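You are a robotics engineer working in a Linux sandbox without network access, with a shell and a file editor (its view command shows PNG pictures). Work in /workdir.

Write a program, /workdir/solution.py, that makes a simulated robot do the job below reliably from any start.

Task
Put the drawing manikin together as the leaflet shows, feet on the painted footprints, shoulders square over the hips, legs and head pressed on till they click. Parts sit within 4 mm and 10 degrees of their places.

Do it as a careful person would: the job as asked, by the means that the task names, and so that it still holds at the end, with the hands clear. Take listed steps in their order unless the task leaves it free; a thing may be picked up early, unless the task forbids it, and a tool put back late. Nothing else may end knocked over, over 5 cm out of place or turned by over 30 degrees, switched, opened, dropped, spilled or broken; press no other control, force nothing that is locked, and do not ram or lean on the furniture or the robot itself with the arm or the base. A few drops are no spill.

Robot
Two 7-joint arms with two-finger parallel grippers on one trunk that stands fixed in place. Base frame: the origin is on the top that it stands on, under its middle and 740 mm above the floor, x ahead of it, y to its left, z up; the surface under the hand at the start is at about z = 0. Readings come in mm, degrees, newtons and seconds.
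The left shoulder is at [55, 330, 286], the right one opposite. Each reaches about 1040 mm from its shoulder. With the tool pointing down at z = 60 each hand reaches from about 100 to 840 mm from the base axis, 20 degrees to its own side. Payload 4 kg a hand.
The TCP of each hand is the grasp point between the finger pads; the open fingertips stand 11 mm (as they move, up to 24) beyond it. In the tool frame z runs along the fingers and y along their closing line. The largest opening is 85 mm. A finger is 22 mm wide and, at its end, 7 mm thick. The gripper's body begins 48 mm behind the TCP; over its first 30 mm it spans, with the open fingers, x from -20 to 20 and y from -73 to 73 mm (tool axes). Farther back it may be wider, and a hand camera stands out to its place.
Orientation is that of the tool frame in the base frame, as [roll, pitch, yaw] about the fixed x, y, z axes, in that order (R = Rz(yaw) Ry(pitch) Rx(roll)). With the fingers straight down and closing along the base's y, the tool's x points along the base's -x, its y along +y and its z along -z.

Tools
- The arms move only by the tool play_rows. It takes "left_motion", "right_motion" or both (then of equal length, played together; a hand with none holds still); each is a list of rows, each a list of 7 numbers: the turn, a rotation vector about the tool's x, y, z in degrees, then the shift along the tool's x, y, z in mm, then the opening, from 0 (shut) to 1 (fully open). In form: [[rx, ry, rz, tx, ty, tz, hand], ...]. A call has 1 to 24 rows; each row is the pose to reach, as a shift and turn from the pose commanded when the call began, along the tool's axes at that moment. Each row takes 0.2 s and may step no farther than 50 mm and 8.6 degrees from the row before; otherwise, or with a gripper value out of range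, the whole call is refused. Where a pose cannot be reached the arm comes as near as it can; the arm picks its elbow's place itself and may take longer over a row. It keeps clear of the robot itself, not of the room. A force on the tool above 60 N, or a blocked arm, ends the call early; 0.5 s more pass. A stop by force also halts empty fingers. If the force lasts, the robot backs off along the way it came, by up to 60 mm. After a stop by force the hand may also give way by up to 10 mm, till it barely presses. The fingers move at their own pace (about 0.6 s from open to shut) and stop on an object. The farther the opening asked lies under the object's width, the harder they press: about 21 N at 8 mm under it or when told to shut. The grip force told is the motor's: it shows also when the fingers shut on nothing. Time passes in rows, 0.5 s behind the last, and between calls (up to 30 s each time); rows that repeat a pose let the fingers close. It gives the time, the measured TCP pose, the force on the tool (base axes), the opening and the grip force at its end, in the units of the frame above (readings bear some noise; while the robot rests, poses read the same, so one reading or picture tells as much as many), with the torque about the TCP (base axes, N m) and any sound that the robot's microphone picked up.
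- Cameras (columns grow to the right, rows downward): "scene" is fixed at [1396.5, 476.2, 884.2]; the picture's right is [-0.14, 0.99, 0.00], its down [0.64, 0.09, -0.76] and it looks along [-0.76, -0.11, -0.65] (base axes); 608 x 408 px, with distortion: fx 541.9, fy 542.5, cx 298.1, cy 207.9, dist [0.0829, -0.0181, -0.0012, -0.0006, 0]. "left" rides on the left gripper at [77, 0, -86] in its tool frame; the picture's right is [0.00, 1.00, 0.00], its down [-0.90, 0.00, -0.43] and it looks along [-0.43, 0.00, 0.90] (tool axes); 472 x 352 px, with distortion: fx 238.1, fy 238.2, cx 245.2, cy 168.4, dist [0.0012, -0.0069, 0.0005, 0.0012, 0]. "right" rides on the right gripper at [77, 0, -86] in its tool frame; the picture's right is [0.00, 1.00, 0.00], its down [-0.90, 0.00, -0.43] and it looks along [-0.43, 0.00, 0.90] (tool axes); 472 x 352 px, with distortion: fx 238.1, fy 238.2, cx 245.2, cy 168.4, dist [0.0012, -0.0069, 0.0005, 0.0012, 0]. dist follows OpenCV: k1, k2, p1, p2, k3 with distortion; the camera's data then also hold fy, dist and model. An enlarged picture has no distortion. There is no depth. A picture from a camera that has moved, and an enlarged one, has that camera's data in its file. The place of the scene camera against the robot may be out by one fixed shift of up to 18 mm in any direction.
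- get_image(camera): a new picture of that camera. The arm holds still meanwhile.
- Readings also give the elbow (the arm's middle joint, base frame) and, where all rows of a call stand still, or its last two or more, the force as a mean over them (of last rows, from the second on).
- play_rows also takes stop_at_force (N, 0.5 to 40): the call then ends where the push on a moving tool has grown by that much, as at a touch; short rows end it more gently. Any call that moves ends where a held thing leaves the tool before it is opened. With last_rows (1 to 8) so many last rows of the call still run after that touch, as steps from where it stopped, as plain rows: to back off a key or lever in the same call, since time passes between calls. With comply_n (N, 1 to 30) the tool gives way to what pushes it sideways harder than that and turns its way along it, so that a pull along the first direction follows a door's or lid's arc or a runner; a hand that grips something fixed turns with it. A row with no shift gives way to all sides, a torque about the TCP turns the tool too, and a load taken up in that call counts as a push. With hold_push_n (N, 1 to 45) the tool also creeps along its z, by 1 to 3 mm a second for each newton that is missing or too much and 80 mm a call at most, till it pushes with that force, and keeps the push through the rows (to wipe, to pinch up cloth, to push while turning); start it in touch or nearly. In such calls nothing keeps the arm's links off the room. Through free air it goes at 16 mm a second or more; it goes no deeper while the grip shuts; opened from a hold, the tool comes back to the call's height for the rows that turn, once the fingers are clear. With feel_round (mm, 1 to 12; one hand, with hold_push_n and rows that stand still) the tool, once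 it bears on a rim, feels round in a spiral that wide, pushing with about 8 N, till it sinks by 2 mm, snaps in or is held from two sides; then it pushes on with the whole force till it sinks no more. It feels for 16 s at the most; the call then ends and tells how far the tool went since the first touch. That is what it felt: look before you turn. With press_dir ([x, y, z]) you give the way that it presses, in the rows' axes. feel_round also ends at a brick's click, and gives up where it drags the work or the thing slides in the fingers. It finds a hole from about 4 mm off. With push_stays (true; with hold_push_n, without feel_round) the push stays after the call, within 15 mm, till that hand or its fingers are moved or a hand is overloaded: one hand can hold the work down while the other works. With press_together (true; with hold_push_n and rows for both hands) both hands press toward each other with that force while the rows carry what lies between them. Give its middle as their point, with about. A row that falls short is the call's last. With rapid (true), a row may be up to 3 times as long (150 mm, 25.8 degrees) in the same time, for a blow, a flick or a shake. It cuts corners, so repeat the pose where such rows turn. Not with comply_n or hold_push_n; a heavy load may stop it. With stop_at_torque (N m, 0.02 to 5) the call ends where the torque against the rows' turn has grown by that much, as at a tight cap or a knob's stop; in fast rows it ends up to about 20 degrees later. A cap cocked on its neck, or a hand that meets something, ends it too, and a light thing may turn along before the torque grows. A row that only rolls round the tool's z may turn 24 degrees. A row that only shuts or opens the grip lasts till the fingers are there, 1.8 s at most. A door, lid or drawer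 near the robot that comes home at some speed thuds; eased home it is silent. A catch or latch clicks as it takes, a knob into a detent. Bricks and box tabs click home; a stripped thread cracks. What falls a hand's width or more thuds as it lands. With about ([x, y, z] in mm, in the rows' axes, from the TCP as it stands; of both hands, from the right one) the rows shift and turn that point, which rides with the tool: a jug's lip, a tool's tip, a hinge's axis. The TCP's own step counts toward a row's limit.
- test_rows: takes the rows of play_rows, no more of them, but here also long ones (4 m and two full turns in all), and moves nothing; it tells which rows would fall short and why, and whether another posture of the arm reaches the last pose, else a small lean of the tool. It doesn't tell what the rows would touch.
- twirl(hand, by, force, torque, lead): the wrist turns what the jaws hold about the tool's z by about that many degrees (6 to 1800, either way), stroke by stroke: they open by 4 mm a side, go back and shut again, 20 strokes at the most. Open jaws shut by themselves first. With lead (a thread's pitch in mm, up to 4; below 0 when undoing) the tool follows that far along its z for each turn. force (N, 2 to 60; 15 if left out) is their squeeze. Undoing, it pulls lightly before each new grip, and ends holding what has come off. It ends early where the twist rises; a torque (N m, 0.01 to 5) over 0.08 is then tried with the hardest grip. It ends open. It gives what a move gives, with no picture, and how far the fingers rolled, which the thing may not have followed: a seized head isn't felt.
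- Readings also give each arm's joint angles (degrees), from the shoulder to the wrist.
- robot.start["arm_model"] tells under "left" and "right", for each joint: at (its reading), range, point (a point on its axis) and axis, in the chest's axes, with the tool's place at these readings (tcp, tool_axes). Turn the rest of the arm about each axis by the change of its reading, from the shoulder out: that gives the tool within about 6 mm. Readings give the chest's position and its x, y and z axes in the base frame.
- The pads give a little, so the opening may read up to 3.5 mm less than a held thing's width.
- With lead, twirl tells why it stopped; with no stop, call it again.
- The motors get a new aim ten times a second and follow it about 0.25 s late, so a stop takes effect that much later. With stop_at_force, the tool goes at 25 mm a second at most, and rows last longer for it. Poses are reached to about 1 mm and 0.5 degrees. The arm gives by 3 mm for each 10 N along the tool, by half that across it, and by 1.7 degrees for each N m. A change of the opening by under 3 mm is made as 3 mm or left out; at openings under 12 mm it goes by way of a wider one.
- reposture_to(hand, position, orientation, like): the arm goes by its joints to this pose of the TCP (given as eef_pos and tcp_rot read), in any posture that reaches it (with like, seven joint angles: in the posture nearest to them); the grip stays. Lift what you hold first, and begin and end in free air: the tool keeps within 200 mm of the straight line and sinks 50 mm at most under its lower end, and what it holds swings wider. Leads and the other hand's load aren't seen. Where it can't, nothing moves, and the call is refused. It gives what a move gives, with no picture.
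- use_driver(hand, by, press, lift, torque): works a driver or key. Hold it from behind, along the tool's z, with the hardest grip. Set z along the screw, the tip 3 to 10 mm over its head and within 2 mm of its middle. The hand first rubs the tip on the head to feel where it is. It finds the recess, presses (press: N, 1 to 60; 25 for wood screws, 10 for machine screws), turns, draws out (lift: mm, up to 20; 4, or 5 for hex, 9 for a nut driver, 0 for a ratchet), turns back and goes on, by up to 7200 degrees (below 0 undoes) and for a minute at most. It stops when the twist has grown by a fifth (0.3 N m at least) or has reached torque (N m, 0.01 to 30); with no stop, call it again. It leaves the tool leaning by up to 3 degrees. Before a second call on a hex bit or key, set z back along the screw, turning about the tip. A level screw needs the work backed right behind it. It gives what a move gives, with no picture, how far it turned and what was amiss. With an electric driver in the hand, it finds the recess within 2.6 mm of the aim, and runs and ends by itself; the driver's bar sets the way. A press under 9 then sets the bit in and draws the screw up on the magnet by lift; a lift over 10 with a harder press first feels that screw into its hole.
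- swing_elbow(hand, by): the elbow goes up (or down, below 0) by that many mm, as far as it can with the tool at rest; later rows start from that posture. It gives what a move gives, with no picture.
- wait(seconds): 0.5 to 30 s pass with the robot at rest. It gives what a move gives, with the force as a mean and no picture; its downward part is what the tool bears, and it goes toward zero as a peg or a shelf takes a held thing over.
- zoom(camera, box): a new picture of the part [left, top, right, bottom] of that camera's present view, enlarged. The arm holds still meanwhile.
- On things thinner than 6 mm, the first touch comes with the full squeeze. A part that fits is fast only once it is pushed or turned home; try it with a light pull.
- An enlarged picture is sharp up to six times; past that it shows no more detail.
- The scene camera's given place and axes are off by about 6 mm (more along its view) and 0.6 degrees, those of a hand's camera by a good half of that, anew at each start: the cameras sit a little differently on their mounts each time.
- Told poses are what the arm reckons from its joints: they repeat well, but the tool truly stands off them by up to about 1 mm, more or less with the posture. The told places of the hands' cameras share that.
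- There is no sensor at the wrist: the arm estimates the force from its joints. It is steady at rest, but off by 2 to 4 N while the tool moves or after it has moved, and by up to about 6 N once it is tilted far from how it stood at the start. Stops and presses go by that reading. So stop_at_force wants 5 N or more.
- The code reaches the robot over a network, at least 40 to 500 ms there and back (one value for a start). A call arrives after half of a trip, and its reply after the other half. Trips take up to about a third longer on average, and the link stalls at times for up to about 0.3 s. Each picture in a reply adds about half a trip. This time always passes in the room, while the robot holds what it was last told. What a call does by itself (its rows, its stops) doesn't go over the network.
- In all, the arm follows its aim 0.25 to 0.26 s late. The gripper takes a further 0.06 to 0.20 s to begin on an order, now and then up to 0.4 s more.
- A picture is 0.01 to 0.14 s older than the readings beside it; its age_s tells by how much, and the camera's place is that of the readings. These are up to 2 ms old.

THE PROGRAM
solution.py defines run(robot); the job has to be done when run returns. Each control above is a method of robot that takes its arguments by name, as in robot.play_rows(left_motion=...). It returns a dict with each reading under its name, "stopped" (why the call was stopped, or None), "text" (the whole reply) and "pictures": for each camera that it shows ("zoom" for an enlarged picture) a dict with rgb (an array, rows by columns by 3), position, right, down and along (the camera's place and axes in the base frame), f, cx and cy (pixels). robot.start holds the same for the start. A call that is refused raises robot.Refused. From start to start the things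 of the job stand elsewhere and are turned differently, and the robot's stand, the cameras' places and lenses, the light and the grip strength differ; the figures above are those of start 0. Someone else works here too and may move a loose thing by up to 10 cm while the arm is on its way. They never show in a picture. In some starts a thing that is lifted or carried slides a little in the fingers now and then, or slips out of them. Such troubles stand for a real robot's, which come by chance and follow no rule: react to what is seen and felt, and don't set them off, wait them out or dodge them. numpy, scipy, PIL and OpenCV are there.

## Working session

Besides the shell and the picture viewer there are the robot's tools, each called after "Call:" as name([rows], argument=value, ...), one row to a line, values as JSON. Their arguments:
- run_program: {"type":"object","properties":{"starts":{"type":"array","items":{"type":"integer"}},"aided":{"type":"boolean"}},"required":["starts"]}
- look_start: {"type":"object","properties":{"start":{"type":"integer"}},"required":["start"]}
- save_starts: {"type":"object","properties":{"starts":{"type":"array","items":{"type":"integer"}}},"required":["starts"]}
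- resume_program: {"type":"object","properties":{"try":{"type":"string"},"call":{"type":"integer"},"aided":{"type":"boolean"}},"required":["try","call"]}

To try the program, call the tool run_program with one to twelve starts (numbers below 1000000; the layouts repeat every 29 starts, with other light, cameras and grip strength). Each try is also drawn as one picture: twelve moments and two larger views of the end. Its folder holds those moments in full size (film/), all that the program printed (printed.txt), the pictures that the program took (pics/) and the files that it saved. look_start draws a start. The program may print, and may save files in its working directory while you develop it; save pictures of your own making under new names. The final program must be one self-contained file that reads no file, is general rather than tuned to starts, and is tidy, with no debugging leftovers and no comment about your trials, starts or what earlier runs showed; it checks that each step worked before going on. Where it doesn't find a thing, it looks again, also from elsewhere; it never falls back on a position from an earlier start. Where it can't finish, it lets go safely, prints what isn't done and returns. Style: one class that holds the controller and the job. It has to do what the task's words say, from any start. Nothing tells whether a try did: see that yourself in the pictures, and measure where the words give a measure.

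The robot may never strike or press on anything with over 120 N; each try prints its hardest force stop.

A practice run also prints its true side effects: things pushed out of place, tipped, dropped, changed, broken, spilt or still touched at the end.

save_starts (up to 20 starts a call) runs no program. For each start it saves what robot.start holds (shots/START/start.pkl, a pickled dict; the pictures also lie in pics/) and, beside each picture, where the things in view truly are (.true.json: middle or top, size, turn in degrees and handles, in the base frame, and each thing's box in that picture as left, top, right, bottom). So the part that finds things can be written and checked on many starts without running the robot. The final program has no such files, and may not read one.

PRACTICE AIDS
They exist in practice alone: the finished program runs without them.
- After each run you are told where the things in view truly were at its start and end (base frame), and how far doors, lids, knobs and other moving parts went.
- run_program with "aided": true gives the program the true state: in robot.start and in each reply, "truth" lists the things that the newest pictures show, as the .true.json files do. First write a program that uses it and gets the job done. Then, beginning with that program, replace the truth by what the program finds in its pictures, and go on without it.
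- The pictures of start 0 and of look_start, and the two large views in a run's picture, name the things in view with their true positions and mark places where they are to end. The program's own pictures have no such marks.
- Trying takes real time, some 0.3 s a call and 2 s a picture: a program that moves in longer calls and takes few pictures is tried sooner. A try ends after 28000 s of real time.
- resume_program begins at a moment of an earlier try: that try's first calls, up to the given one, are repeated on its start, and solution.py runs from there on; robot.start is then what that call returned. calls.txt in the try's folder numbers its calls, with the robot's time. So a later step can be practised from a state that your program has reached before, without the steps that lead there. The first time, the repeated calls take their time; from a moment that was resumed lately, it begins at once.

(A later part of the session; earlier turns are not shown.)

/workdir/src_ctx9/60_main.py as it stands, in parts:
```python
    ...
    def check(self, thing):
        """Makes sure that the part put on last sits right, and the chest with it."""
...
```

```bash
cd /workdir
grep -h "Trying again" runs/0{12,14,16,25}*/printed.txt | cut -c1-80 | sort | uniq -c | sort -rn; grep -l "left the fingers" runs/*/printed.txt; cat dev/blind.py; cat /tmp/f.sh; cat src/25_detect.py
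```

```text
     58 Trying again: the arm finds no way there.
     21 Trying again: no leg is to be found.
     14 Trying again: no arm is to be found.
      5 Trying again: the seat of the chest is not where it was.
      4 Trying again: the arm is not where it was.
      3 Trying again: the seat of the hips is not where it was.
      3 Trying again: the seat of the arm is not where it was.
      2 Trying again: there is no place to set the head down.
      2 Trying again: the seat of the leg is not where it was.
      2 Trying again: the leg is not where it was.
      2 Trying again: the leg has fallen off.
      1 Trying again: there is no place to set the leg down.
      1 Trying again: the seat of the ball is not where it was.
      1 Trying again: the neck is not where it was.
      1 Trying again: the leg has left the fingers.
      1 Trying again: the leg can't be brought to its place.
      1 Trying again: the fingers missed the leg.
      1 Trying again: the arm has left the fingers.
runs/011_start0/printed.txt
runs/012_start22/printed.txt
runs/016_start158/printed.txt
runs/025_start176/printed.txt
"""planner regression: the job on the fake robot, without vision"""
from fake import *
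class Blind(Logged):
    quiet=True
    def look(s,*a,**k): return None
    def calibrate(s,h): pass
    def find_workplace(s):
        F=s.robot;s.place_board(F.board);s.overviews=[0];s.near,s.far=HANDS if F.board[1,3]>0 else HANDS[::-1];s.hand=s.far
        s.loose=[changed(t,merit=2) for t in F.things if t.kind not in('board','plinth')]
        assert s.face(s.far,apply(s.board,(np.sign(apply(inverse(s.board),s.arms[s.far].shoulder)[0])*170,0,10)),400)
    def scan(s,hand,target=None):
        if target is None and s.figure[1:]+s.failed_aims: s.loose=[changed(t,merit=2) for t in s.robot.things if t.kind not in('board','plinth') and not(t.kind in PARTS and s.robot.seat_of(t))]
    def search(s,kinds):
        if getattr(s,'tour',0):
            end=np.sign(apply(inverse(s.board),s.arms[s.near].shoulder)[0]);print('TOUR',[int(s.face(s.near,p,400)) for p in apply(s.board,STATIONS*(end,1,1))]);s.tour=0
        s.scan(s.near)
    def measure(s,*a,**k): return np.eye(4),1.
    def locate_board(s,h): return True
    def step(s):
        if len(s.failed_aims)>=int(os.environ.get("NF",7)): raise KeyError
        super().step()
    def has_dropped_on(s,k): return False
    def choose_grip(s,thing,goals):
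        g=ManikinBuilder.choose_grip(s,thing,goals)
        if g is None or (g.cost>90 and not s.__dict__.get('dup')==(thing.kind,len(s.figure))): s.dup=(thing.kind,len(s.figure));print('grip',thing.kind,g and (round(g.cost),round(float(tilt(thing.place@g.tool)))),end='; ')
        return g
    def plan_travel(s,*a):
        t0=time.time();w=super().plan_travel(*a);dt=time.time()-t0
        if w is None or dt>8: print('plan',sys._getframe(2).f_code.co_name,s.missing()[:1],w and len(w[1]),round(dt),end='; ')
        return w
if __name__=='__main__':
    opt=dict(a.split('=') for a in sys.argv[2:])
    for k in eval(sys.argv[1]):
        print('--',k,end=' ');F=Fake(k,opt.get('slip','').split(','),[a for a in opt.get('lying','').split(',') if a],int(opt.get('seed',0)))
        b=Blind(F);b.tour=int(opt.get('tour',0));t0=time.time()
        try: b.build()
        except KeyError: pickle.dump((F,{a:c for a,c in vars(b).items()}),open(f'/tmp/stuck{k}.pkl','wb'));print('STUCK',b.missing()[0],end=' ')
        print('END',F.r['clock'],'cpu',round(time.time()-t0),'rep',F.repost,'seated',sum(bool(F.seat_of(t)) for t in F.things if t.kind in PARTS),flush=True)

def stuck(k):
    F,d=pickle.load(open(f'/tmp/stuck{k}.pkl','rb'));b=Blind(F);vars(b).update(d);b.robot=F;b.failed_aims=[];b.hand=b.hand or b.near
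    for t in b.figure[1:]: t.seat=min(PARTS[t.kind].seats,key=lambda s:np.abs(s-t.seat).sum())
    return b,F
grep -vE "^FAKE seated" | sed -E 's/FAKE seated.*//; s/The manikin is put together.//' | tr '\n' ' ' | sed 's/-- /\n/g' | cut -c1-330; echo


# ---------------------------------------------------------------- finding things

def paint(view, points, canvas, value=1):
    """Fills on a canvas what a convex set of points covers."""
    local = apply(inverse(view.camera), points)
    front, back = local[local[:, 2] > 10], local[local[:, 2] <= 10]
    if len(front):
        share = (front[:, None, 2:] - 10) / (front[:, None, 2:] - back[:, 2:])
        local = np.vstack([front, (front[:, None] + share * (back - front[:, None])).reshape(-1, 3)])
        pixels = (local[:, :2] / local[:, 2:] * view.f + view.centre).astype(np.float32)
        cv2.fillConvexPoly(canvas, np.round(8 * cv2.convexHull(pixels)).astype(np.int32), value, cv2.LINE_8, 3)
    return canvas


def blank(view):
    return np.zeros(view.size[::-1], np.uint8)


def silhouette(view, body, place):
    """A canvas with 1 where a body shows light wood, 2 for dark wood and 3 for anything else."""
    canvas, eye = blank(view), apply(inverse(place), view.camera[:3, 3])
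    for piece in sorted(body.pieces, key=lambda p: -np.linalg.norm(p.points.mean(0) - eye)):
        paint(view, apply(place, piece.points), canvas, {"light": 1, "dark": 2}.get(piece.tone, 3))
    return canvas


def disc(radius):
    size = 2 * int(round(radius)) + 1
    return cv2.getStructuringElement(cv2.MORPH_ELLIPSE, (size, size))


def uncovered(view):
    """Where no hider shows in a view."""
    covered = blank(view)
    for body, place, grow in view.hiders:
        distance = np.linalg.norm(apply(place, body.centre) - view.camera[:3, 3])
        covered |= cv2.dilate(silhouette(view, body, place), disc(min((2 * grow / distance + 0.004) * view.f, 20)))
    return covered == 0


def border_pairs(corners, gap, warmer, brighter=0.0, spacing=40.0):
    """Pairs of points just inside and outside a flat outline, and how the inner one should differ."""
    found, middle = [], corners.mean(0)
    for a, b in zip(corners, np.roll(corners, -1, 0)):
        count, along = int(np.linalg.norm(b - a) / spacing) + 1, unit(b - a)
        inward = gap * unit(middle - a - along * (along @ (middle - a)))
        found += [(*(p + inward), *(p - inward), warmer, brighter)
                  for p in a + (np.arange(count)[:, None] + 0.5) / count * (b - a)]
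    return np.array(found)


def board_pairs(gap):
    """Pairs of points that tell the grey board from the table, and the plinth and the rack from the board."""
    pairs = [border_pairs(rectangle(10, 380, 150), gap, -1),
             border_pairs(apply(PLINTH_ON_BOARD, oval(15, 61)[::2]), gap, 1, -0.3)]
    on_rack = [apply(RACK_ON_BOARD, [(0, 0, z), (x, y, z)]) for z in (40, 70, 100) for x, y in CIRCLE[::8] * (45 + gap)]
    return np.vstack(pairs + [(*inner, *outer, 1, -0.3) for inner, outer in on_rack])


def leaflet_pairs(gap):
    return border_pairs(apply(LEAFLET_LEAN, [(-210, 0, 0), (210, 0, 0), (210, 0, 297), (-210, 0, 297)]), gap, -1, 0.5, 25)


def best_stand(views, pairs, around, spans, steps):
    """The pose, shifted and turned on the level from a given one, at which pairs of points differ as they should.

    Also tells the share of all pairs that do so there."""
    xs, ys, yaws = (np.arange(-span, span + 0.01, step) for span, step in zip(spans, steps))
    shifts = np.stack(np.meshgrid(xs, ys, [0]), -1).reshape(-1, 1, 3) @ around[:3, :3].T
    scores = np.zeros((len(yaws), len(shifts)))
    for view in views:
        logs = np.log(view.image + 10)
        looks = np.dstack([logs[..., 0] - logs[..., 2], logs.mean(2)])
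        looks[~uncovered(view)] = np.nan
        looks[[0, -1]] = looks[:, [0, -1]] = np.nan
        for score, yaw in zip(scores, yaws):
            inner, outer = (sample(looks, project(view, apply(around @ turn("z", yaw), points) + shifts)[0])
                            for points in (pairs[:, :3], pairs[:, 3:6]))
            score += np.nansum(np.tanh(((inner - outer) * pairs[:, 6:]).sum(2) / 0.12), 1)
    i, j = np.unravel_index(scores.argmax(), scores.shape)
    return pose(shifts[j, 0]) @ around @ turn("z", yaws[i]), scores[i, j] / len(pairs)


def board_top(view, board):
    """Where a view looks at the inner part of the board."""
    return paint(view, apply(board, rectangle(10, 373, 143)), blank(view)) > 0


def wood_maps(view, board, grey):
    """How surely each pixel shows light and dark wood (1) or bare table or board (-1); grey is the board's tint."""
    tint = tints(view.image) - grey
    limit = np.where(board_top(view, board)[..., None], (0.11, 0.14), (0.155, 0.245))
    limit = limit * (170 / np.clip(view.image[..., 1:2], 40, None)) ** 0.35
    wood = np.clip(((tint - limit) / 0.03).max(2), -1, 1)
    wood *= np.clip((view.image.mean(2) - 10) / 20, 0, 1) * np.clip((254 - view.image[..., 1]) / 6, 0, 1)
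    wood *= uncovered(view) * paint(view, apply(board, TABLE), blank(view))
    light = np.clip((tint @ (-1.2, 1) + 0.015) / 0.06, 0, 1)
    return np.dstack([np.minimum(wood, wood * share) for share in (light, 1 - light)]).astype(np.float32)


def wood_patches(view, maps):
    """The patches of wood, largest first, each with its mask, its area and its corners on the ground."""
    scale = view.f / project(view, on_level(view, view.size / 2, 20))[1]
    wood = cv2.morphologyEx((maps.sum(2) > 0.3).astype(np.uint8), cv2.MORPH_OPEN, disc(1.4 * scale))
    count, labels, stats, middles = cv2.connectedComponentsWithStats(cv2.dilate(wood, disc(1.5 * scale)))
    patches = []
    for i in range(1, count):
        mask, middle = (labels == i) & (wood > 0), on_level(view, middles[i], 20)
        corners = stats[i, :2] + stats[i, 2:4] * np.array([(0, 0), (0, 1), (1, 0), (1, 1)])
        patches.append(SimpleNamespace(mask=mask, pixel=middles[i], middle=middle, corners=on_level(view, corners, 20),
                                       area=mask.sum() * (project(view, middle)[1] / view.f) ** 2))
    return sorted((patch for patch in patches if patch.area > 16), key=lambda patch: -patch.area)


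def slide(view, maps, body, place, reach):
    """Shifts a body on the level, by up to so many pixels, to where it covers most wood.

    Tells its pose, the wood that it covers and its size, both in pixels."""
    canvas = silhouette(view, body, place)
    x, y, width, height = cv2.boundingRect(canvas)
    if not width:
        return place, 0.0, 1.0
    template = (canvas[y:y + height, x:x + width, None] == (1, 2)).astype(np.float32)
    window = cv2.copyMakeBorder(maps, *[reach] * 4, cv2.BORDER_CONSTANT)[y:y + height + 2 * reach, x:x + width + 2 * reach]
    _, most, _, at = cv2.minMaxLoc(cv2.matchTemplate(window, template, cv2.TM_CCORR))
    centre = apply(place, body.centre)
    moved = on_level(view, project(view, centre)[0] + at - reach, centre[2])
    return pose(moved - centre) @ place, most, max(template.sum(), 1.0)


@cache
def rest_poses(kind):
    """The poses, round its centre, in which a part can rest on a level top, with the height of its centre."""
    body = SHAPES[kind]
    planes = ConvexHull(body.points - body.centre).equations
    downs, heights = planes[:, :3], -planes[:, 3]
    balanced = ((downs * heights[:, None]) @ downs.T - heights).max(1) < 0.05
    steady = np.flatnonzero(balanced & (downs[:, 2] < 0.9) & (heights < 72))
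    poses = []
    for i in steady[np.argsort(heights[steady])]:
        if all(angle_between(same[:3, :3] @ downs[i], -other[2, :3]) > 25 for other in poses for same in symmetries(kind)):
            axes = Rotation.align_vectors([-UP], [downs[i]])[0].as_matrix()
            poses.append(pose((0, 0, heights[i]), axes) @ pose(-body.centre))
    turned_poses = []
    for rest in poses:
        for place in (turn("z", yaw) @ rest for yaw in range(0, 360, 15)):
            if all(difference(kind, place, other) > 11 for other in turned_poses[-24:]):
                turned_poses.append(place)
    return turned_poses


def difference(kind, a, b):
    """The angle between two poses of a part, as far as it shows."""
    if PARTS[kind].spins > 2:
        angle = angle_between(a[:3, 2], b[:3, 2])
        return min(angle, 180 - angle) if PARTS[kind].flips else angle
    return turning(a @ np.array(symmetries(kind)), b).min()


def settled(body, place, ground):
    """Where a body comes to rest when it is let down; ground gives the heights under points."""
    for _ in range(6):
        points, centre = apply(place, body.points), apply(place, body.centre)
        arms = points - centre
        lifts = np.column_stack([np.ones(len(arms)), arms[:, 1], -arms[:, 0]])
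        step = linprog((1, 0, 0), -lifts, points[:, 2] - ground(points), bounds=[(None, None)] + [(-0.1, 0.1)] * 2).x
        place = pose(centre + step[0] * UP, Rotation.from_rotvec((*step[1:], 0)).as_matrix()) @ pose(-centre) @ place
    return place
```

```bash
cd /workdir; for r in 011_start0 012_start22 016_start158 025_start176; do echo == $r; f=runs/$r/detail.txt; [ -f $f ] || f=runs/$r/printed.txt; grep -B4 -A2 "left the fingers" $f | cut -c1-260; done
```

```text
== 011_start0
  File "/tmp/built_3344.py", line 939, in reposture
    self.check_grip()
    ~~~~~~~~~~~~~~~^^
  File "/tmp/built_3344.py", line 716, in check_grip
    raise RuntimeError(f"the {lost.kind} has left the fingers")
RuntimeError: the arm has left the fingers
== 012_start22
  File "/tmp/built_4113.py", line 929, in play
    self.check_grip()
    ~~~~~~~~~~~~~~~^^
  File "/tmp/built_4113.py", line 729, in check_grip
    raise RuntimeError(f"the {lost.kind} has left the fingers")
RuntimeError: the leg has left the fingers
== 016_start158
       fit confirm 67 ['leg'] [-0.1 -0.1 -0.3] [-0.  -0.1 -0. ] 0.84
 257.4 play r 16 {'stop_at_force': 9} [292.7   5.6  31.9] q [-114  -71  168   67   37   99 -165] F [-1.9  1.2 -0.7] w 37.2 0.0 
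 258.8 play r 1  [292.6   5.8  32.1] q [-114  -71  168   67   37   99 -165] F [-2.4  2.1  0.2] w 22.5 39.9 
 260.3 play r 5  [292.5   6.2  63.5] q [-114  -68  167   68   36  101 -164] F [-2.1 -0.2 -2.6] w 0.0 30.4 ['stopped in row 5 (right hand): the held thing left the tool; the commanded pose is now the measured one']
Trying again: the leg has left the fingers.
 267.1 play r 5  [292.2   6.  186.1] q [-114  -56  167   68   36  111 -158] F [-0.8 -0.1 -1.5] w 85.2 0.0 
 273.5 repo r 0  [160.8  -5.2 292.2] q [-157  -61   58  104   52  110  -50] F [ 1.7 -0.4 -0.6] w 85.2 0.0 
== 025_start176
1586.1 play l 1  [544.  531.7 141.6] q [120 -53 113  91  53  68 -62] F [ 1.3 -1.1  2. ] w 18.3 29.3 
1587.7 play l 5  [542.8 529.2 174.2] q [119 -51 110  88  50  73 -59] F [  0.1  -3.5 -16.6] w 18.3 29.9 
1592.6 play l 5  [543.4 530.2 312.9] q [120 -43 105  72  43  90 -52] F [0.7 0.  0. ] w 18.9 29.7 
1594.3 repo l 0  [528.8 441.4 331.8] q [123 -40  98  77  42  92 -64] F [ 1.  -2.6  1.4] w 0.0 24.7 ['heard: thud', 'stopped (left hand): the held thing left the tool; the commanded pose is now the measured one']
Trying again: the arm has left the fingers.
1596.1 play l 5  [424.2 343.2 395.2] q [117 -29  83  84  29  99 -60] F [0.3 0.  1.2] w 0.0 24.3 
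1597.8 play l 2  [424.4 343.2 395.1] q [117 -29  83  84  29  99 -60] F [0.3 0.1 1.1] w 85.2 0.1 
```

```bash
cd /workdir; n=$(grep -n "left the fingers" runs/025_start176/detail.txt | cut -d: -f1); tail -n +$n runs/025_start176/detail.txt | grep -v " repo \|identify.*\(neck\|head\)" | cut -c1-200 | head -50; grep -B12 "Traceback" runs/011_start0/printed.txt | cut -c1-200 | head -20
```

```text
Trying again: the arm has left the fingers.
1596.1 play l 5  [424.2 343.2 395.2] q [117 -29  83  84  29  99 -60] F [0.3 0.  1.2] w 0.0 24.3 
1597.8 play l 2  [424.4 343.2 395.1] q [117 -29  83  84  29  99 -60] F [0.3 0.1 1.1] w 85.2 0.1 
       fit measure_seat 671 ['chest'] [-3.1 -4.  -0.1] [ 0.1 -0.   0.3] 0.82
       fit inspect 671 ['arm'] [ 0.2 -0.   6.7] [-0.   0.  -0.8] 0.17
       fit inspect 671 ['arm'] [-0.1 -0.  -2. ] [-0.1  0.  -0.1] 0.18
1602.3 play l 7  [599.8 490.8 291.6] q [134 -52 103  59  52  99 -42] F [ 1.7 -1.1  0.7] w 85.2 0.0 
       fit check_rack 673 ['arm'] [1.6 0.6 0.1] [ 0.  -0.4  0.4] 0.03
       fit check_rack 674 ['arm'] [0.6 0.1 0. ] [ 0.4 -0.3  0.2] 0.07
       identify 677 [218.  46.  20.] [] -> ('arm', array([206.5,  54.6,  17.8]), [0.17, 0.98, -0.06], 1.69) 2.4
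===== grip arm 1 None 0.6
===== grip arm 48 ('cost', 291, 'width', 16, 'at', array([ 24.1,  20.8, -20.3]), 'z', array([-0.2, -1. , -0.3]), 'y', array([ 1. , -0.2,  0. ]), 'tilt', 19) 1.5
1617.3 play l 2  [599.6 490.6 291.9] q [134 -52 103  60  52  99 -42] F [ 1.8 -1.   0.7] w 30.4 0.2 
1621.9 play l 7  [521.8 458.9 118.4] q [116 -46 112 117  71  43 -53] F [0.3 0.4 0.6] w 30.4 0.1 
       identify 680 [213.  50.  18.] ['arm'] -> ('arm', array([206.8,  54. ,  17.3]), [0.19, 0.98, 0.07], 1.54) 3.0
       fit confirm 681 ['arm'] [ 0.2  0.2 -0.8] [-0.  -0.3 -0.1] 0.73
===== grip arm 1 None 0.6
===== grip arm 48 ('cost', 288, 'width', 18.8, 'at', array([30. , 19.6,  0. ]), 'z', array([-0.4, -0.9, -0. ]), 'y', array([ 0.9, -0.4,  0. ]), 'tilt', 15) 1.8
1632.5 play l 5  [534.2 483.6 107.9] q [137 -54 122  92  60  76 -41] F [ 1.1 -2.1  1.3] w 30.4 0.1 
1633.5 play l 2  [534.2 483.6 107.7] q [137 -54 122  92  60  76 -41] F [ 1.1 -2.2  1.4] w 33.5 0.1 
       fit confirm 682 ['arm'] [ 0.2  0.6 -0.3] [-0.7 -7.2 -0.5] 0.42
1641.9 play l 17 {'stop_at_force': 9} [523.  500.4  37.5] q [132 -57 125 104  72  61 -52] F [ 0.  -0.7  6.8] w 33.5 0.0 
1643.3 play l 1  [525.  501.   41.4] q [133 -56 125 104  72  61 -52] F [ 0.2  0.3 12.2] w 18.3 29.5 
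1645.0 play l 5  [523.4 501.1  69.5] q [131 -53 123 103  68  63 -48] F [ 2.   0.6 -0.3] w 18.3 29.6 
1653.7 play l 7  [523.1 501.  250.5] q [126 -40 110  89  51  81 -31] F [ 2.  -0.9  0.6] w 18.3 29.0 
1676.1 play l 5  [406.1 293.2 304.8] q [-113  -79 -100   81   11   98   82] F [ 0.7 -1.6  0.7] w 18.3 29.6 
       fit measure_hold 683 ['arm'] [ 4.2 -0.   0.3] [0.  0.3 0.3] 0.2
       fit measure_hold 683 ['arm'] [ 0.8 -1.8 -0.9] [-0.1  0.2 -3.9] 0.73
       fit measure_seat 684 ['chest'] [-2.4  3.7  1.8] [0.1 0.1 4. ] 0.57
1682.3 play l 2  [411.6 291.8 292.8] q [-116  -80 -102   77   10  103   84] F [ 0.9 -0.7  1.4] w 18.3 29.9 
       fit measure_hold 685 ['arm'] [-0.  -0.3 -0.2] [-0.  -0.2  0.2] 0.72
       fit measure_seat 686 ['chest'] [-1.1 -1.   0.3] [ 0.   0.1 -1.2] 0.58
       fit measure_seat 686 ['chest'] [-0.1  0.   0. ] [ 0.   0.  -0.1] 0.58
1686.7 play l 7 {'stop_at_force': 8} [418.3 301.9 272.7] q [-117  -82 -103   77    9  100   82] F [ 0.4 -3.7  7.8] w 18.3 30.1 
1688.3 play l 9 {'stop_at_force': 7} [418.6 302.1 270.2] q [-117  -82 -103   77    9  101   82] F [-0.4 -3.4  4.4] w 18.9 30.0 ["stopped in row 5 (left hand): the force on the tool changed by as much 
1697.0 play l 2 {'hold_push_n': 11, 'feel_round': 4} [418.7 298.3 252.7] q [-116  -87 -104   77    9  100   79] F [-0.1 -2.1  4.7] w 18.3 30.1 ['the left tool went since the first touch: [0.5, -3.9, -
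1698.0 play l 1  [418.5 298.6 252.1] q [-116  -87 -104   77    9  100   79] F [ 0.  -1.9  2.5] w 25.1 0.1 
1699.4 play l 4  [438.5 247.7 247.4] q [-118  -88 -104   65    8  111   80] F [-0.1 -1.3  1.2] w 25.1 0.1 
       fit measure_seat 687 ['chest'] [2.4 0.8 0.3] [-0.  -0.   1.1] 0.52
       fit inspect 687 ['arm'] [ 0.  -0.  -0.6] [-0.6 -0.7 -0.2] 0.13
       fit inspect 687 ['arm'] [ 0.  -0.  -0.3] [-0.9 -1.7 -0.9] 0.13
1705.3 play l 11  [419.  258.  390.7] q [-118  -36  -93   72  -19  106   79] F [0.2 0.1 0.4] w 25.1 0.1 
1706.9 play l 2  [419.1 257.9 390.6] q [-118  -36  -93   72  -19  106   79] F [0.1 0.2 0.3] w 85.2 0.2 
       fit measure_seat 688 ['chest'] [-3.6 -1.1 -0.3] [0.1 0.  4. ] 0.69
       fit inspect 688 ['arm'] [ 0.  -0.1 -0.5] [-1.6  3.4  0.6] 0.78
===== grip chest 1 ('cost', 27, 'width', 33.8, 'at', array([-0. , -0. , 48.3]), 'z', array([ 0.,  0., -1.]), 'y', array([0., 1., 0.]), 'tilt', 0) 0.4
1712.6 play l 10  [435.  360.3 324.5] q [-139  -18 -114   92  -17   81  152] F [ 0.8 -0.6  0.9] w 48.0 0.0 
       fit confirm 689 ['chest'] [ 2.2 -1.9 -1.8] [0.  0.1 0.1] 0.77
1717.0 play l 16 {'stop_at_force': 9} [437.4 358.6 252.5] q [-142  -22 -117  101  -22   70  156] F [ 1.5 -0.8  2.3] w 48.0 0.2 
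1718.5 play l 1  [437.3 358.5 252.8] q [-142  -22 -117  101  -22   70  156] F [ 1.7 -0.9  2.7] w 33.2 28.9 
 275.9 repo l 0  [ 94.4 195.4 305.9] q [ 73 -24  -1 124   0  80   1] F [ 0.6 -1.  -0.1] w 32.3 0.2 
 279.0 repo l 0  [281.8 299.6 387.5] q [111 -40  45 104  28 106 -22] F [-0.5 -2.2  0.2] w 32.3 0.0 
 288.2 repo l 0  [569.  623.8 310.3] q [127 -60  92  43  65 112 140] F [-0.9 -2.6  0.7] w 32.3 0.0 
 289.9 play l 4  [568.9 623.8 224. ] q [123 -65  94  57  64 103 134] F [-0.6  0.2 -0.1] w 32.3 0.1 
       fit confirm 52 ['arm'] [ 0.4 -1.9 -0.2] [-0.7 -0.2  0.3] 0.92
 292.1 play l 3  [602.  591.3 209.2] q [128 -66  95  54  65 101 131] F [-1.3  0.2 -0.9] w 32.3 0.0 
       fit confirm 53 ['arm'] [-0.3 -0.1  0.3] [-0.2  0.3 -0.1] 0.93
 296.9 play l 15 {'stop_at_force': 9} [597.5 589.2 139.6] q [125 -72  96  62  67  95 128] F [ 0.9 -1.2  1. ] w 32.3 0.1 
 298.4 play l 1  [597.9 588.9 140. ] q [125 -71  96  62  67  95 128] F [ 1.3 -0.9  1. ] w 18.2 20.8 
 300.3 play l 5  [598.9 587.8 174.4] q [126 -69  95  59  66  98 129] F [ 0.2 -2.  -2. ] w 18.2 21.0 
 306.3 play l 2  [598.7 588.2 180.8] q [126 -68  95  58  66  99 129] F [-0.6 -1.6 -2.8] w 18.2 20.4 
 308.4 repo l 0  [558.3 302.7 339.1] q [146 -49  90  68  51 105 130] F [-4.2 -5.8  9.9] w 0.0 17.3 ['heard: thud', 'stopped (left hand): the held thing left the tool; the commanded pose is now the mea
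Traceback (most recent call last):
```

```bash
cd /workdir; cat dev/fake.py
```

```text
"""stand-in for the robot: kinematics, ray-cast pictures, crude grasping, seating, slips"""
import pickle,json,os
from exp import *
COL={'light':(200,155,104),'dark':(112,85,66),'steel':(150,152,158),'black':(35,35,38),'white':(235,235,235),'hole':(25,18,12),'grey':(128,128,128)}
def load_truth(k):
    T={}
    for c in['scene','left','right']:
        for t in json.load(open(f'/workdir/shots/{k}/pics/000_{c}.true.json'))['things']: T[(t['name'],tuple(t['centre']))]=t
    return list(T.values())
def render(items,C,f,c,size):
    W,H=size;v=SimpleNamespace(camera=C,f=f,centre=np.array(c),size=np.array(size))
    u=np.stack(np.meshgrid((np.arange(W)-c[0])/f,(np.arange(H)-c[1])/f),-1);rays=(u@C[:3,:2].T+C[:3,2]).astype(np.float32)
    depth=np.where(rays[...,2]<-.01,-C[2,3]/np.minimum(rays[...,2],-.01),1e5);im=np.empty((H,W,3),np.float32);im[:]=(178,160,134);L=unit((.3,.4,1))
    for body,place in items:
        back=inverse(place);eye=apply(back,C[:3,3])
        for pc in body.pieces:
            m=paint(v,apply(place,pc.points),blank(v))>0
            if not m.any(): continue
            pl=pc.planes[pc.planes[:,:3]@eye+pc.planes[:,3]>0]
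            if not len(pl): continue
            n=(pl[:,:3]@place[:3,:3].T).astype(np.float32);t=(-(pl[:,:3]@eye+pl[:,3])).astype(np.float32)/np.minimum(rays[m]@n.T,-1e-3)
            k=t.argmax(1);d=np.minimum(t[np.arange(len(k)),k],np.linalg.norm(pc.points-eye,axis=1).max());ok=d<depth[m];idx=tuple(a[ok] for a in np.nonzero(m))
            depth[idx]=d[ok];im[idx]=np.array(COL[pc.tone])*(.62+.38*np.clip(n[k[ok]]@L,-.3,1))[:,None]
        for mk in body.marks:
            if mk.tone=='crease': continue
            P=apply(place,mk.points+mk.lift*(abs(mk.lift[2])>1)*.0);nz=place[:3,:3]@unit(mk.lift)
            if (C[:3,3]-P[0])@nz<=0: continue
            m=paint(v,P,blank(v))>0;t=((P[0]+place[:3,:3]@mk.lift-C[:3,3])@nz)/np.minimum(rays[m]@nz,-1e-3)
            ok=np.abs(t-depth[m])<1.;im[tuple(a[ok] for a in np.nonzero(m))]=COL[mk.tone]
    return np.clip(cv2.GaussianBlur(im,(0,0),.5)+np.random.default_rng(0).normal(0,1.5,im.shape),0,255).astype(np.uint8)
class Fake:
    class Refused(Exception): pass
    def __init__(s,k,slip=(),lying=(),seed=0):
        s.rng=np.random.default_rng(seed);s.slip=list(slip)
        s.start=pickle.load(open(f'/workdir/shots/{k}/start.pkl','rb'));T=s.start['truth']=load_truth(k)
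        s.r={k:v for k,v in s.start.items() if k not in('pictures','truth','arm_model')}
        chest=pose(s.start['chest position'],np.array(s.start['chest axes']).T);s.arms={h:read_arm(s.start['arm_model'][h],chest,s.r[h+'_joint angles']) for h in HANDS}
        b=[t for t in T if kind_of(t)=='board'][0];s.board=pose([*b['centre'][:2],0])@turn('z',b['yaw'])
        s.things=[SimpleNamespace(kind=kind_of(t),place=s.guess(t)) for t in T if kind_of(t) not in('board','plinth','arm')]
        s.plinth=s.board@PLINTH_ON_BOARD
        s.things+=[SimpleNamespace(kind=a,place=b) for a,b in[('rack',s.board@RACK_ON_BOARD),('plinth',s.plinth),('board',s.board)]+[('arm',s.board@x) for x in RACK_SLOTS]]
        for kind in PARTS:
            while sum(t.kind==kind for t in s.things)<ORDER.count(kind): s.things.append(SimpleNamespace(kind=kind,place=s.board@shift(-150,-90,10)));print('ADDED',kind)
        for kind in lying: s.scatter([t for t in s.things if t.kind==kind][0],apply(s.board,(0,0,0)),250)
        s.held=None;s.r['clock']=0.;s.repost=0;s.text=''
        for h in HANDS: s.put(h,np.array(s.r[h+'_joint angles'],float),0)
    def ground(s,p): return 10.*(np.abs(apply(inverse(s.board),p)[...,:2])<(380,150)).all(-1)
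    def guess(s,t):
        k=kind_of(t)
        if k not in PARTS or t['tilt']<8 or t['tilt']>170: return true_pose(t)
        b=SHAPES[k];mid=(b.points.min(0)+b.points.max(0))/2;ext=np.diff(t['foot_top_z'])[0]
        R=min(rest_poses(k),key=lambda R:abs(np.degrees(np.arccos(R[2,2].clip(-1,1)))-t['tilt'])+abs(np.ptp(apply(R,b.points)[:,2])-ext))
        R=turn('z',t['yaw'])@pose(axes=R[:3,:3])@pose(-mid);return settled(b,pose(t['centre'])@R,s.ground)
    def scatter(s,t,near,r):
        b=SHAPES[t.kind];rests=[R for R in rest_poses(t.kind) if abs(R[2,2])<.9]
        for _ in range(500):
            P=settled(b,pose(near*(1,1,0)+[*s.rng.uniform(-r,r,2),10])@turn('z',s.rng.uniform(0,15))@rests[s.rng.integers(len(rests))],s.ground)
            sp=body_spheres(b,P);y=apply(inverse(s.board),sp[:,:3])[:,1]
            if y.max()<150 and y.min()>-220 and gaps(sp[None,:,:3],sp[:,3],[x for o in s.things if o is not t and o.kind not in('board','leaflet') for x in body_blocks(SHAPES[o.kind],o.place)]).min()>3: break
        t.place=P;print('FAKE scatter',t.kind,(inverse(s.board)@P)[:3,3],'up',P[2,:3])
    def T(s,h): return forward(s.arms[h],np.array([s.r[h+'_joint angles']],float))[2][0]
    def put(s,h,q,dt):
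        s.r[h+'_joint angles']=q;T=s.T(h);s.r[h+'_eef_pos']=T[:3,3];s.r[h+'_tcp_rot']=Rotation.from_matrix(T[:3,:3]).as_euler('xyz',degrees=True)
        if s.held and s.held[0]==h: s.held[1].place=T@s.held[2]
        s.r['clock']=round(s.r['clock']+dt,1);s.r['text']=s.text;s.text='';return dict(s.r)
    def seat_of(s,t,tol=2.5):
        for seat in PARTS[t.kind].seats:
            for same in symmetries(t.kind):
                d=inverse(s.plinth@seat)@t.place@same
                if np.hypot(*d[:2,3])<tol and d[2,2]>.99 and -12<d[2,3]<PARTS[t.kind].entry and (PARTS[t.kind].spins>2 or abs(heading(d))<12): return s.plinth@seat@turn('z',heading(d))@inverse(same),d
    def bump(s,h,q):
        sp=hand_spheres(s.r[h+'_grip_width']);P=apply(forward(s.arms[h],q)[2][0],sp[:,:3])
        for t in s.things:
            if not(s.held and s.held[1] is t) and t.kind not in('leaflet',) and s.r[h+'_grip_width']>1:
                g=gaps(P[None],sp[:,3],body_blocks(SHAPES[t.kind],t.place),5).min()
                if g<-1.5: print('FAKE BUMP',t.kind,round(g,1))
    def play_rows(s,**k):
        h='left' if 'left_motion' in k else 'right';q=np.array(s.r[h+'_joint angles'],float)[None];T=forward(s.arms[h],q)[2][0];rows=k[h+'_motion'];prev=np.eye(4)
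        assert 1<=len(rows)<=24
        for r in rows:
            D=pose(r[3:6],Rotation.from_rotvec(r[:3],degrees=True).as_matrix());d,a=apart(D,prev);assert d<=50 and a<=8.6,(d,a);prev=D
            q=approach(s.arms[h],q,T@D)[0]
        w=rows[-1][6]*85
        if s.held and s.held[0]==h:
            t=s.held[1]
            if w>s.r[h+'_grip_width']+1: s.put(h,q[0],0);s.release();s.r[h+'_grip_width']=w
            elif t.kind in s.slip and len(rows)>2 and apart(T,T@prev)[0]>60: s.slip.remove(t.kind);s.put(h,q[0],0);s.held=None;s.scatter(t,t.place[:3,3],100);s.r[h+'_grip_width']=0
            elif 'hold_push_n' in k and PARTS[t.kind].clicks and s.seat_of(t): s.text='heard: snap'
        else:
            if w==0 and s.r[h+'_grip_width']>1:
                for t in s.things:
                    if t.kind not in PARTS: continue
                    H=inverse(T)@t.place;P=apply(H,surface(t.kind));tip=fingertip(25);P=P[(np.abs(P[:,0])<11)&(P[:,2]<tip)&(P[:,2]>tip-38)&(np.abs(P[:,1])<s.r[h+'_grip_width']/2)]
                    if len(P): w=np.ptp(P[:,1])-.7;s.held=(h,t,shift(y=-(P[:,1].max()+P[:,1].min())/2)@H);break
            s.r[h+'_grip_width']=w
        s.bump(h,q);return s.put(h,q[0],.2*len(rows)+.8)
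    def release(s):
        t=s.held[1];s.held=None;f=s.seat_of(t)
        if f: t.place=f[0];print('FAKE seated',t.kind,f[1][:3,3],round(heading(f[1]),1))
        else: t.place=settled(SHAPES[t.kind],t.place,s.ground);print('FAKE set down',t.kind,(inverse(s.board)@t.place)[:3,3],t.place[2,:3])
    def reposture_to(s,hand,like,**k):
        s.repost+=1;return s.put(hand,np.array(like),1+np.abs(np.array(like)-s.r[hand+'_joint angles']).max()/17)
    def zoom(s,camera,box):
        p=s.start['pictures'][camera];size=(472,351) if camera!='scene' else (608,408);z=min(size[0]/(box[2]-box[0]),size[1]/(box[3]-box[1]),20);c=np.array([box[0]+box[2],box[1]+box[3]])/2
        C=s.T(camera)@CAMERA_MOUNT if camera!='scene' else squared(pose(p['position'],np.c_[p['right'],p['down'],p['along']]))
        pic=dict(f=p['f']*z,cx=size[0]/2+(p['cx']-c[0])*z,cy=size[1]/2+(p['cy']-c[1])*z,position=C[:3,3],right=C[:3,0],down=C[:3,1],along=C[:3,2])
        items=[(SHAPES[t.kind],t.place) for t in s.things]+[(f(s.r[h+'_grip_width']),s.T(h)) for h in HANDS for f in(finger_pads,finger_links)]
        pic['rgb']=render(items,C,pic['f'],(pic['cx'],pic['cy']),size);s.r['clock']=round(s.r['clock']+.3,1)
        return {'pictures':{'zoom':pic}}
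_S={}
def surface(kind):
    if kind not in _S:
        rng=np.random.default_rng(0);out=[]
        for p in SHAPES[kind].pieces:
            F=p.points[ConvexHull(p.points).simplices];w=rng.dirichlet((1,1,1),(len(F),12));out.append((w@F).reshape(-1,3))
        _S[kind]=np.vstack(out)
    return _S[kind]
if __name__=='__main__':
    opt=dict(a.split('=') for a in sys.argv[2:]);F=Fake(int(sys.argv[1]),opt.get('slip','').split(','),[a for a in opt.get('lying','').split(',') if a],int(opt.get('seed',0)))
    os.chdir('/tmp');b=Logged(F);t0=time.time()
    try: b.build()
    finally: b.save()
    print('FAKE END clock',F.r['clock'],'cpu',round(time.time()-t0),'seated',sum(bool(F.seat_of(t)) for t in F.things if t.kind in PARTS))
```

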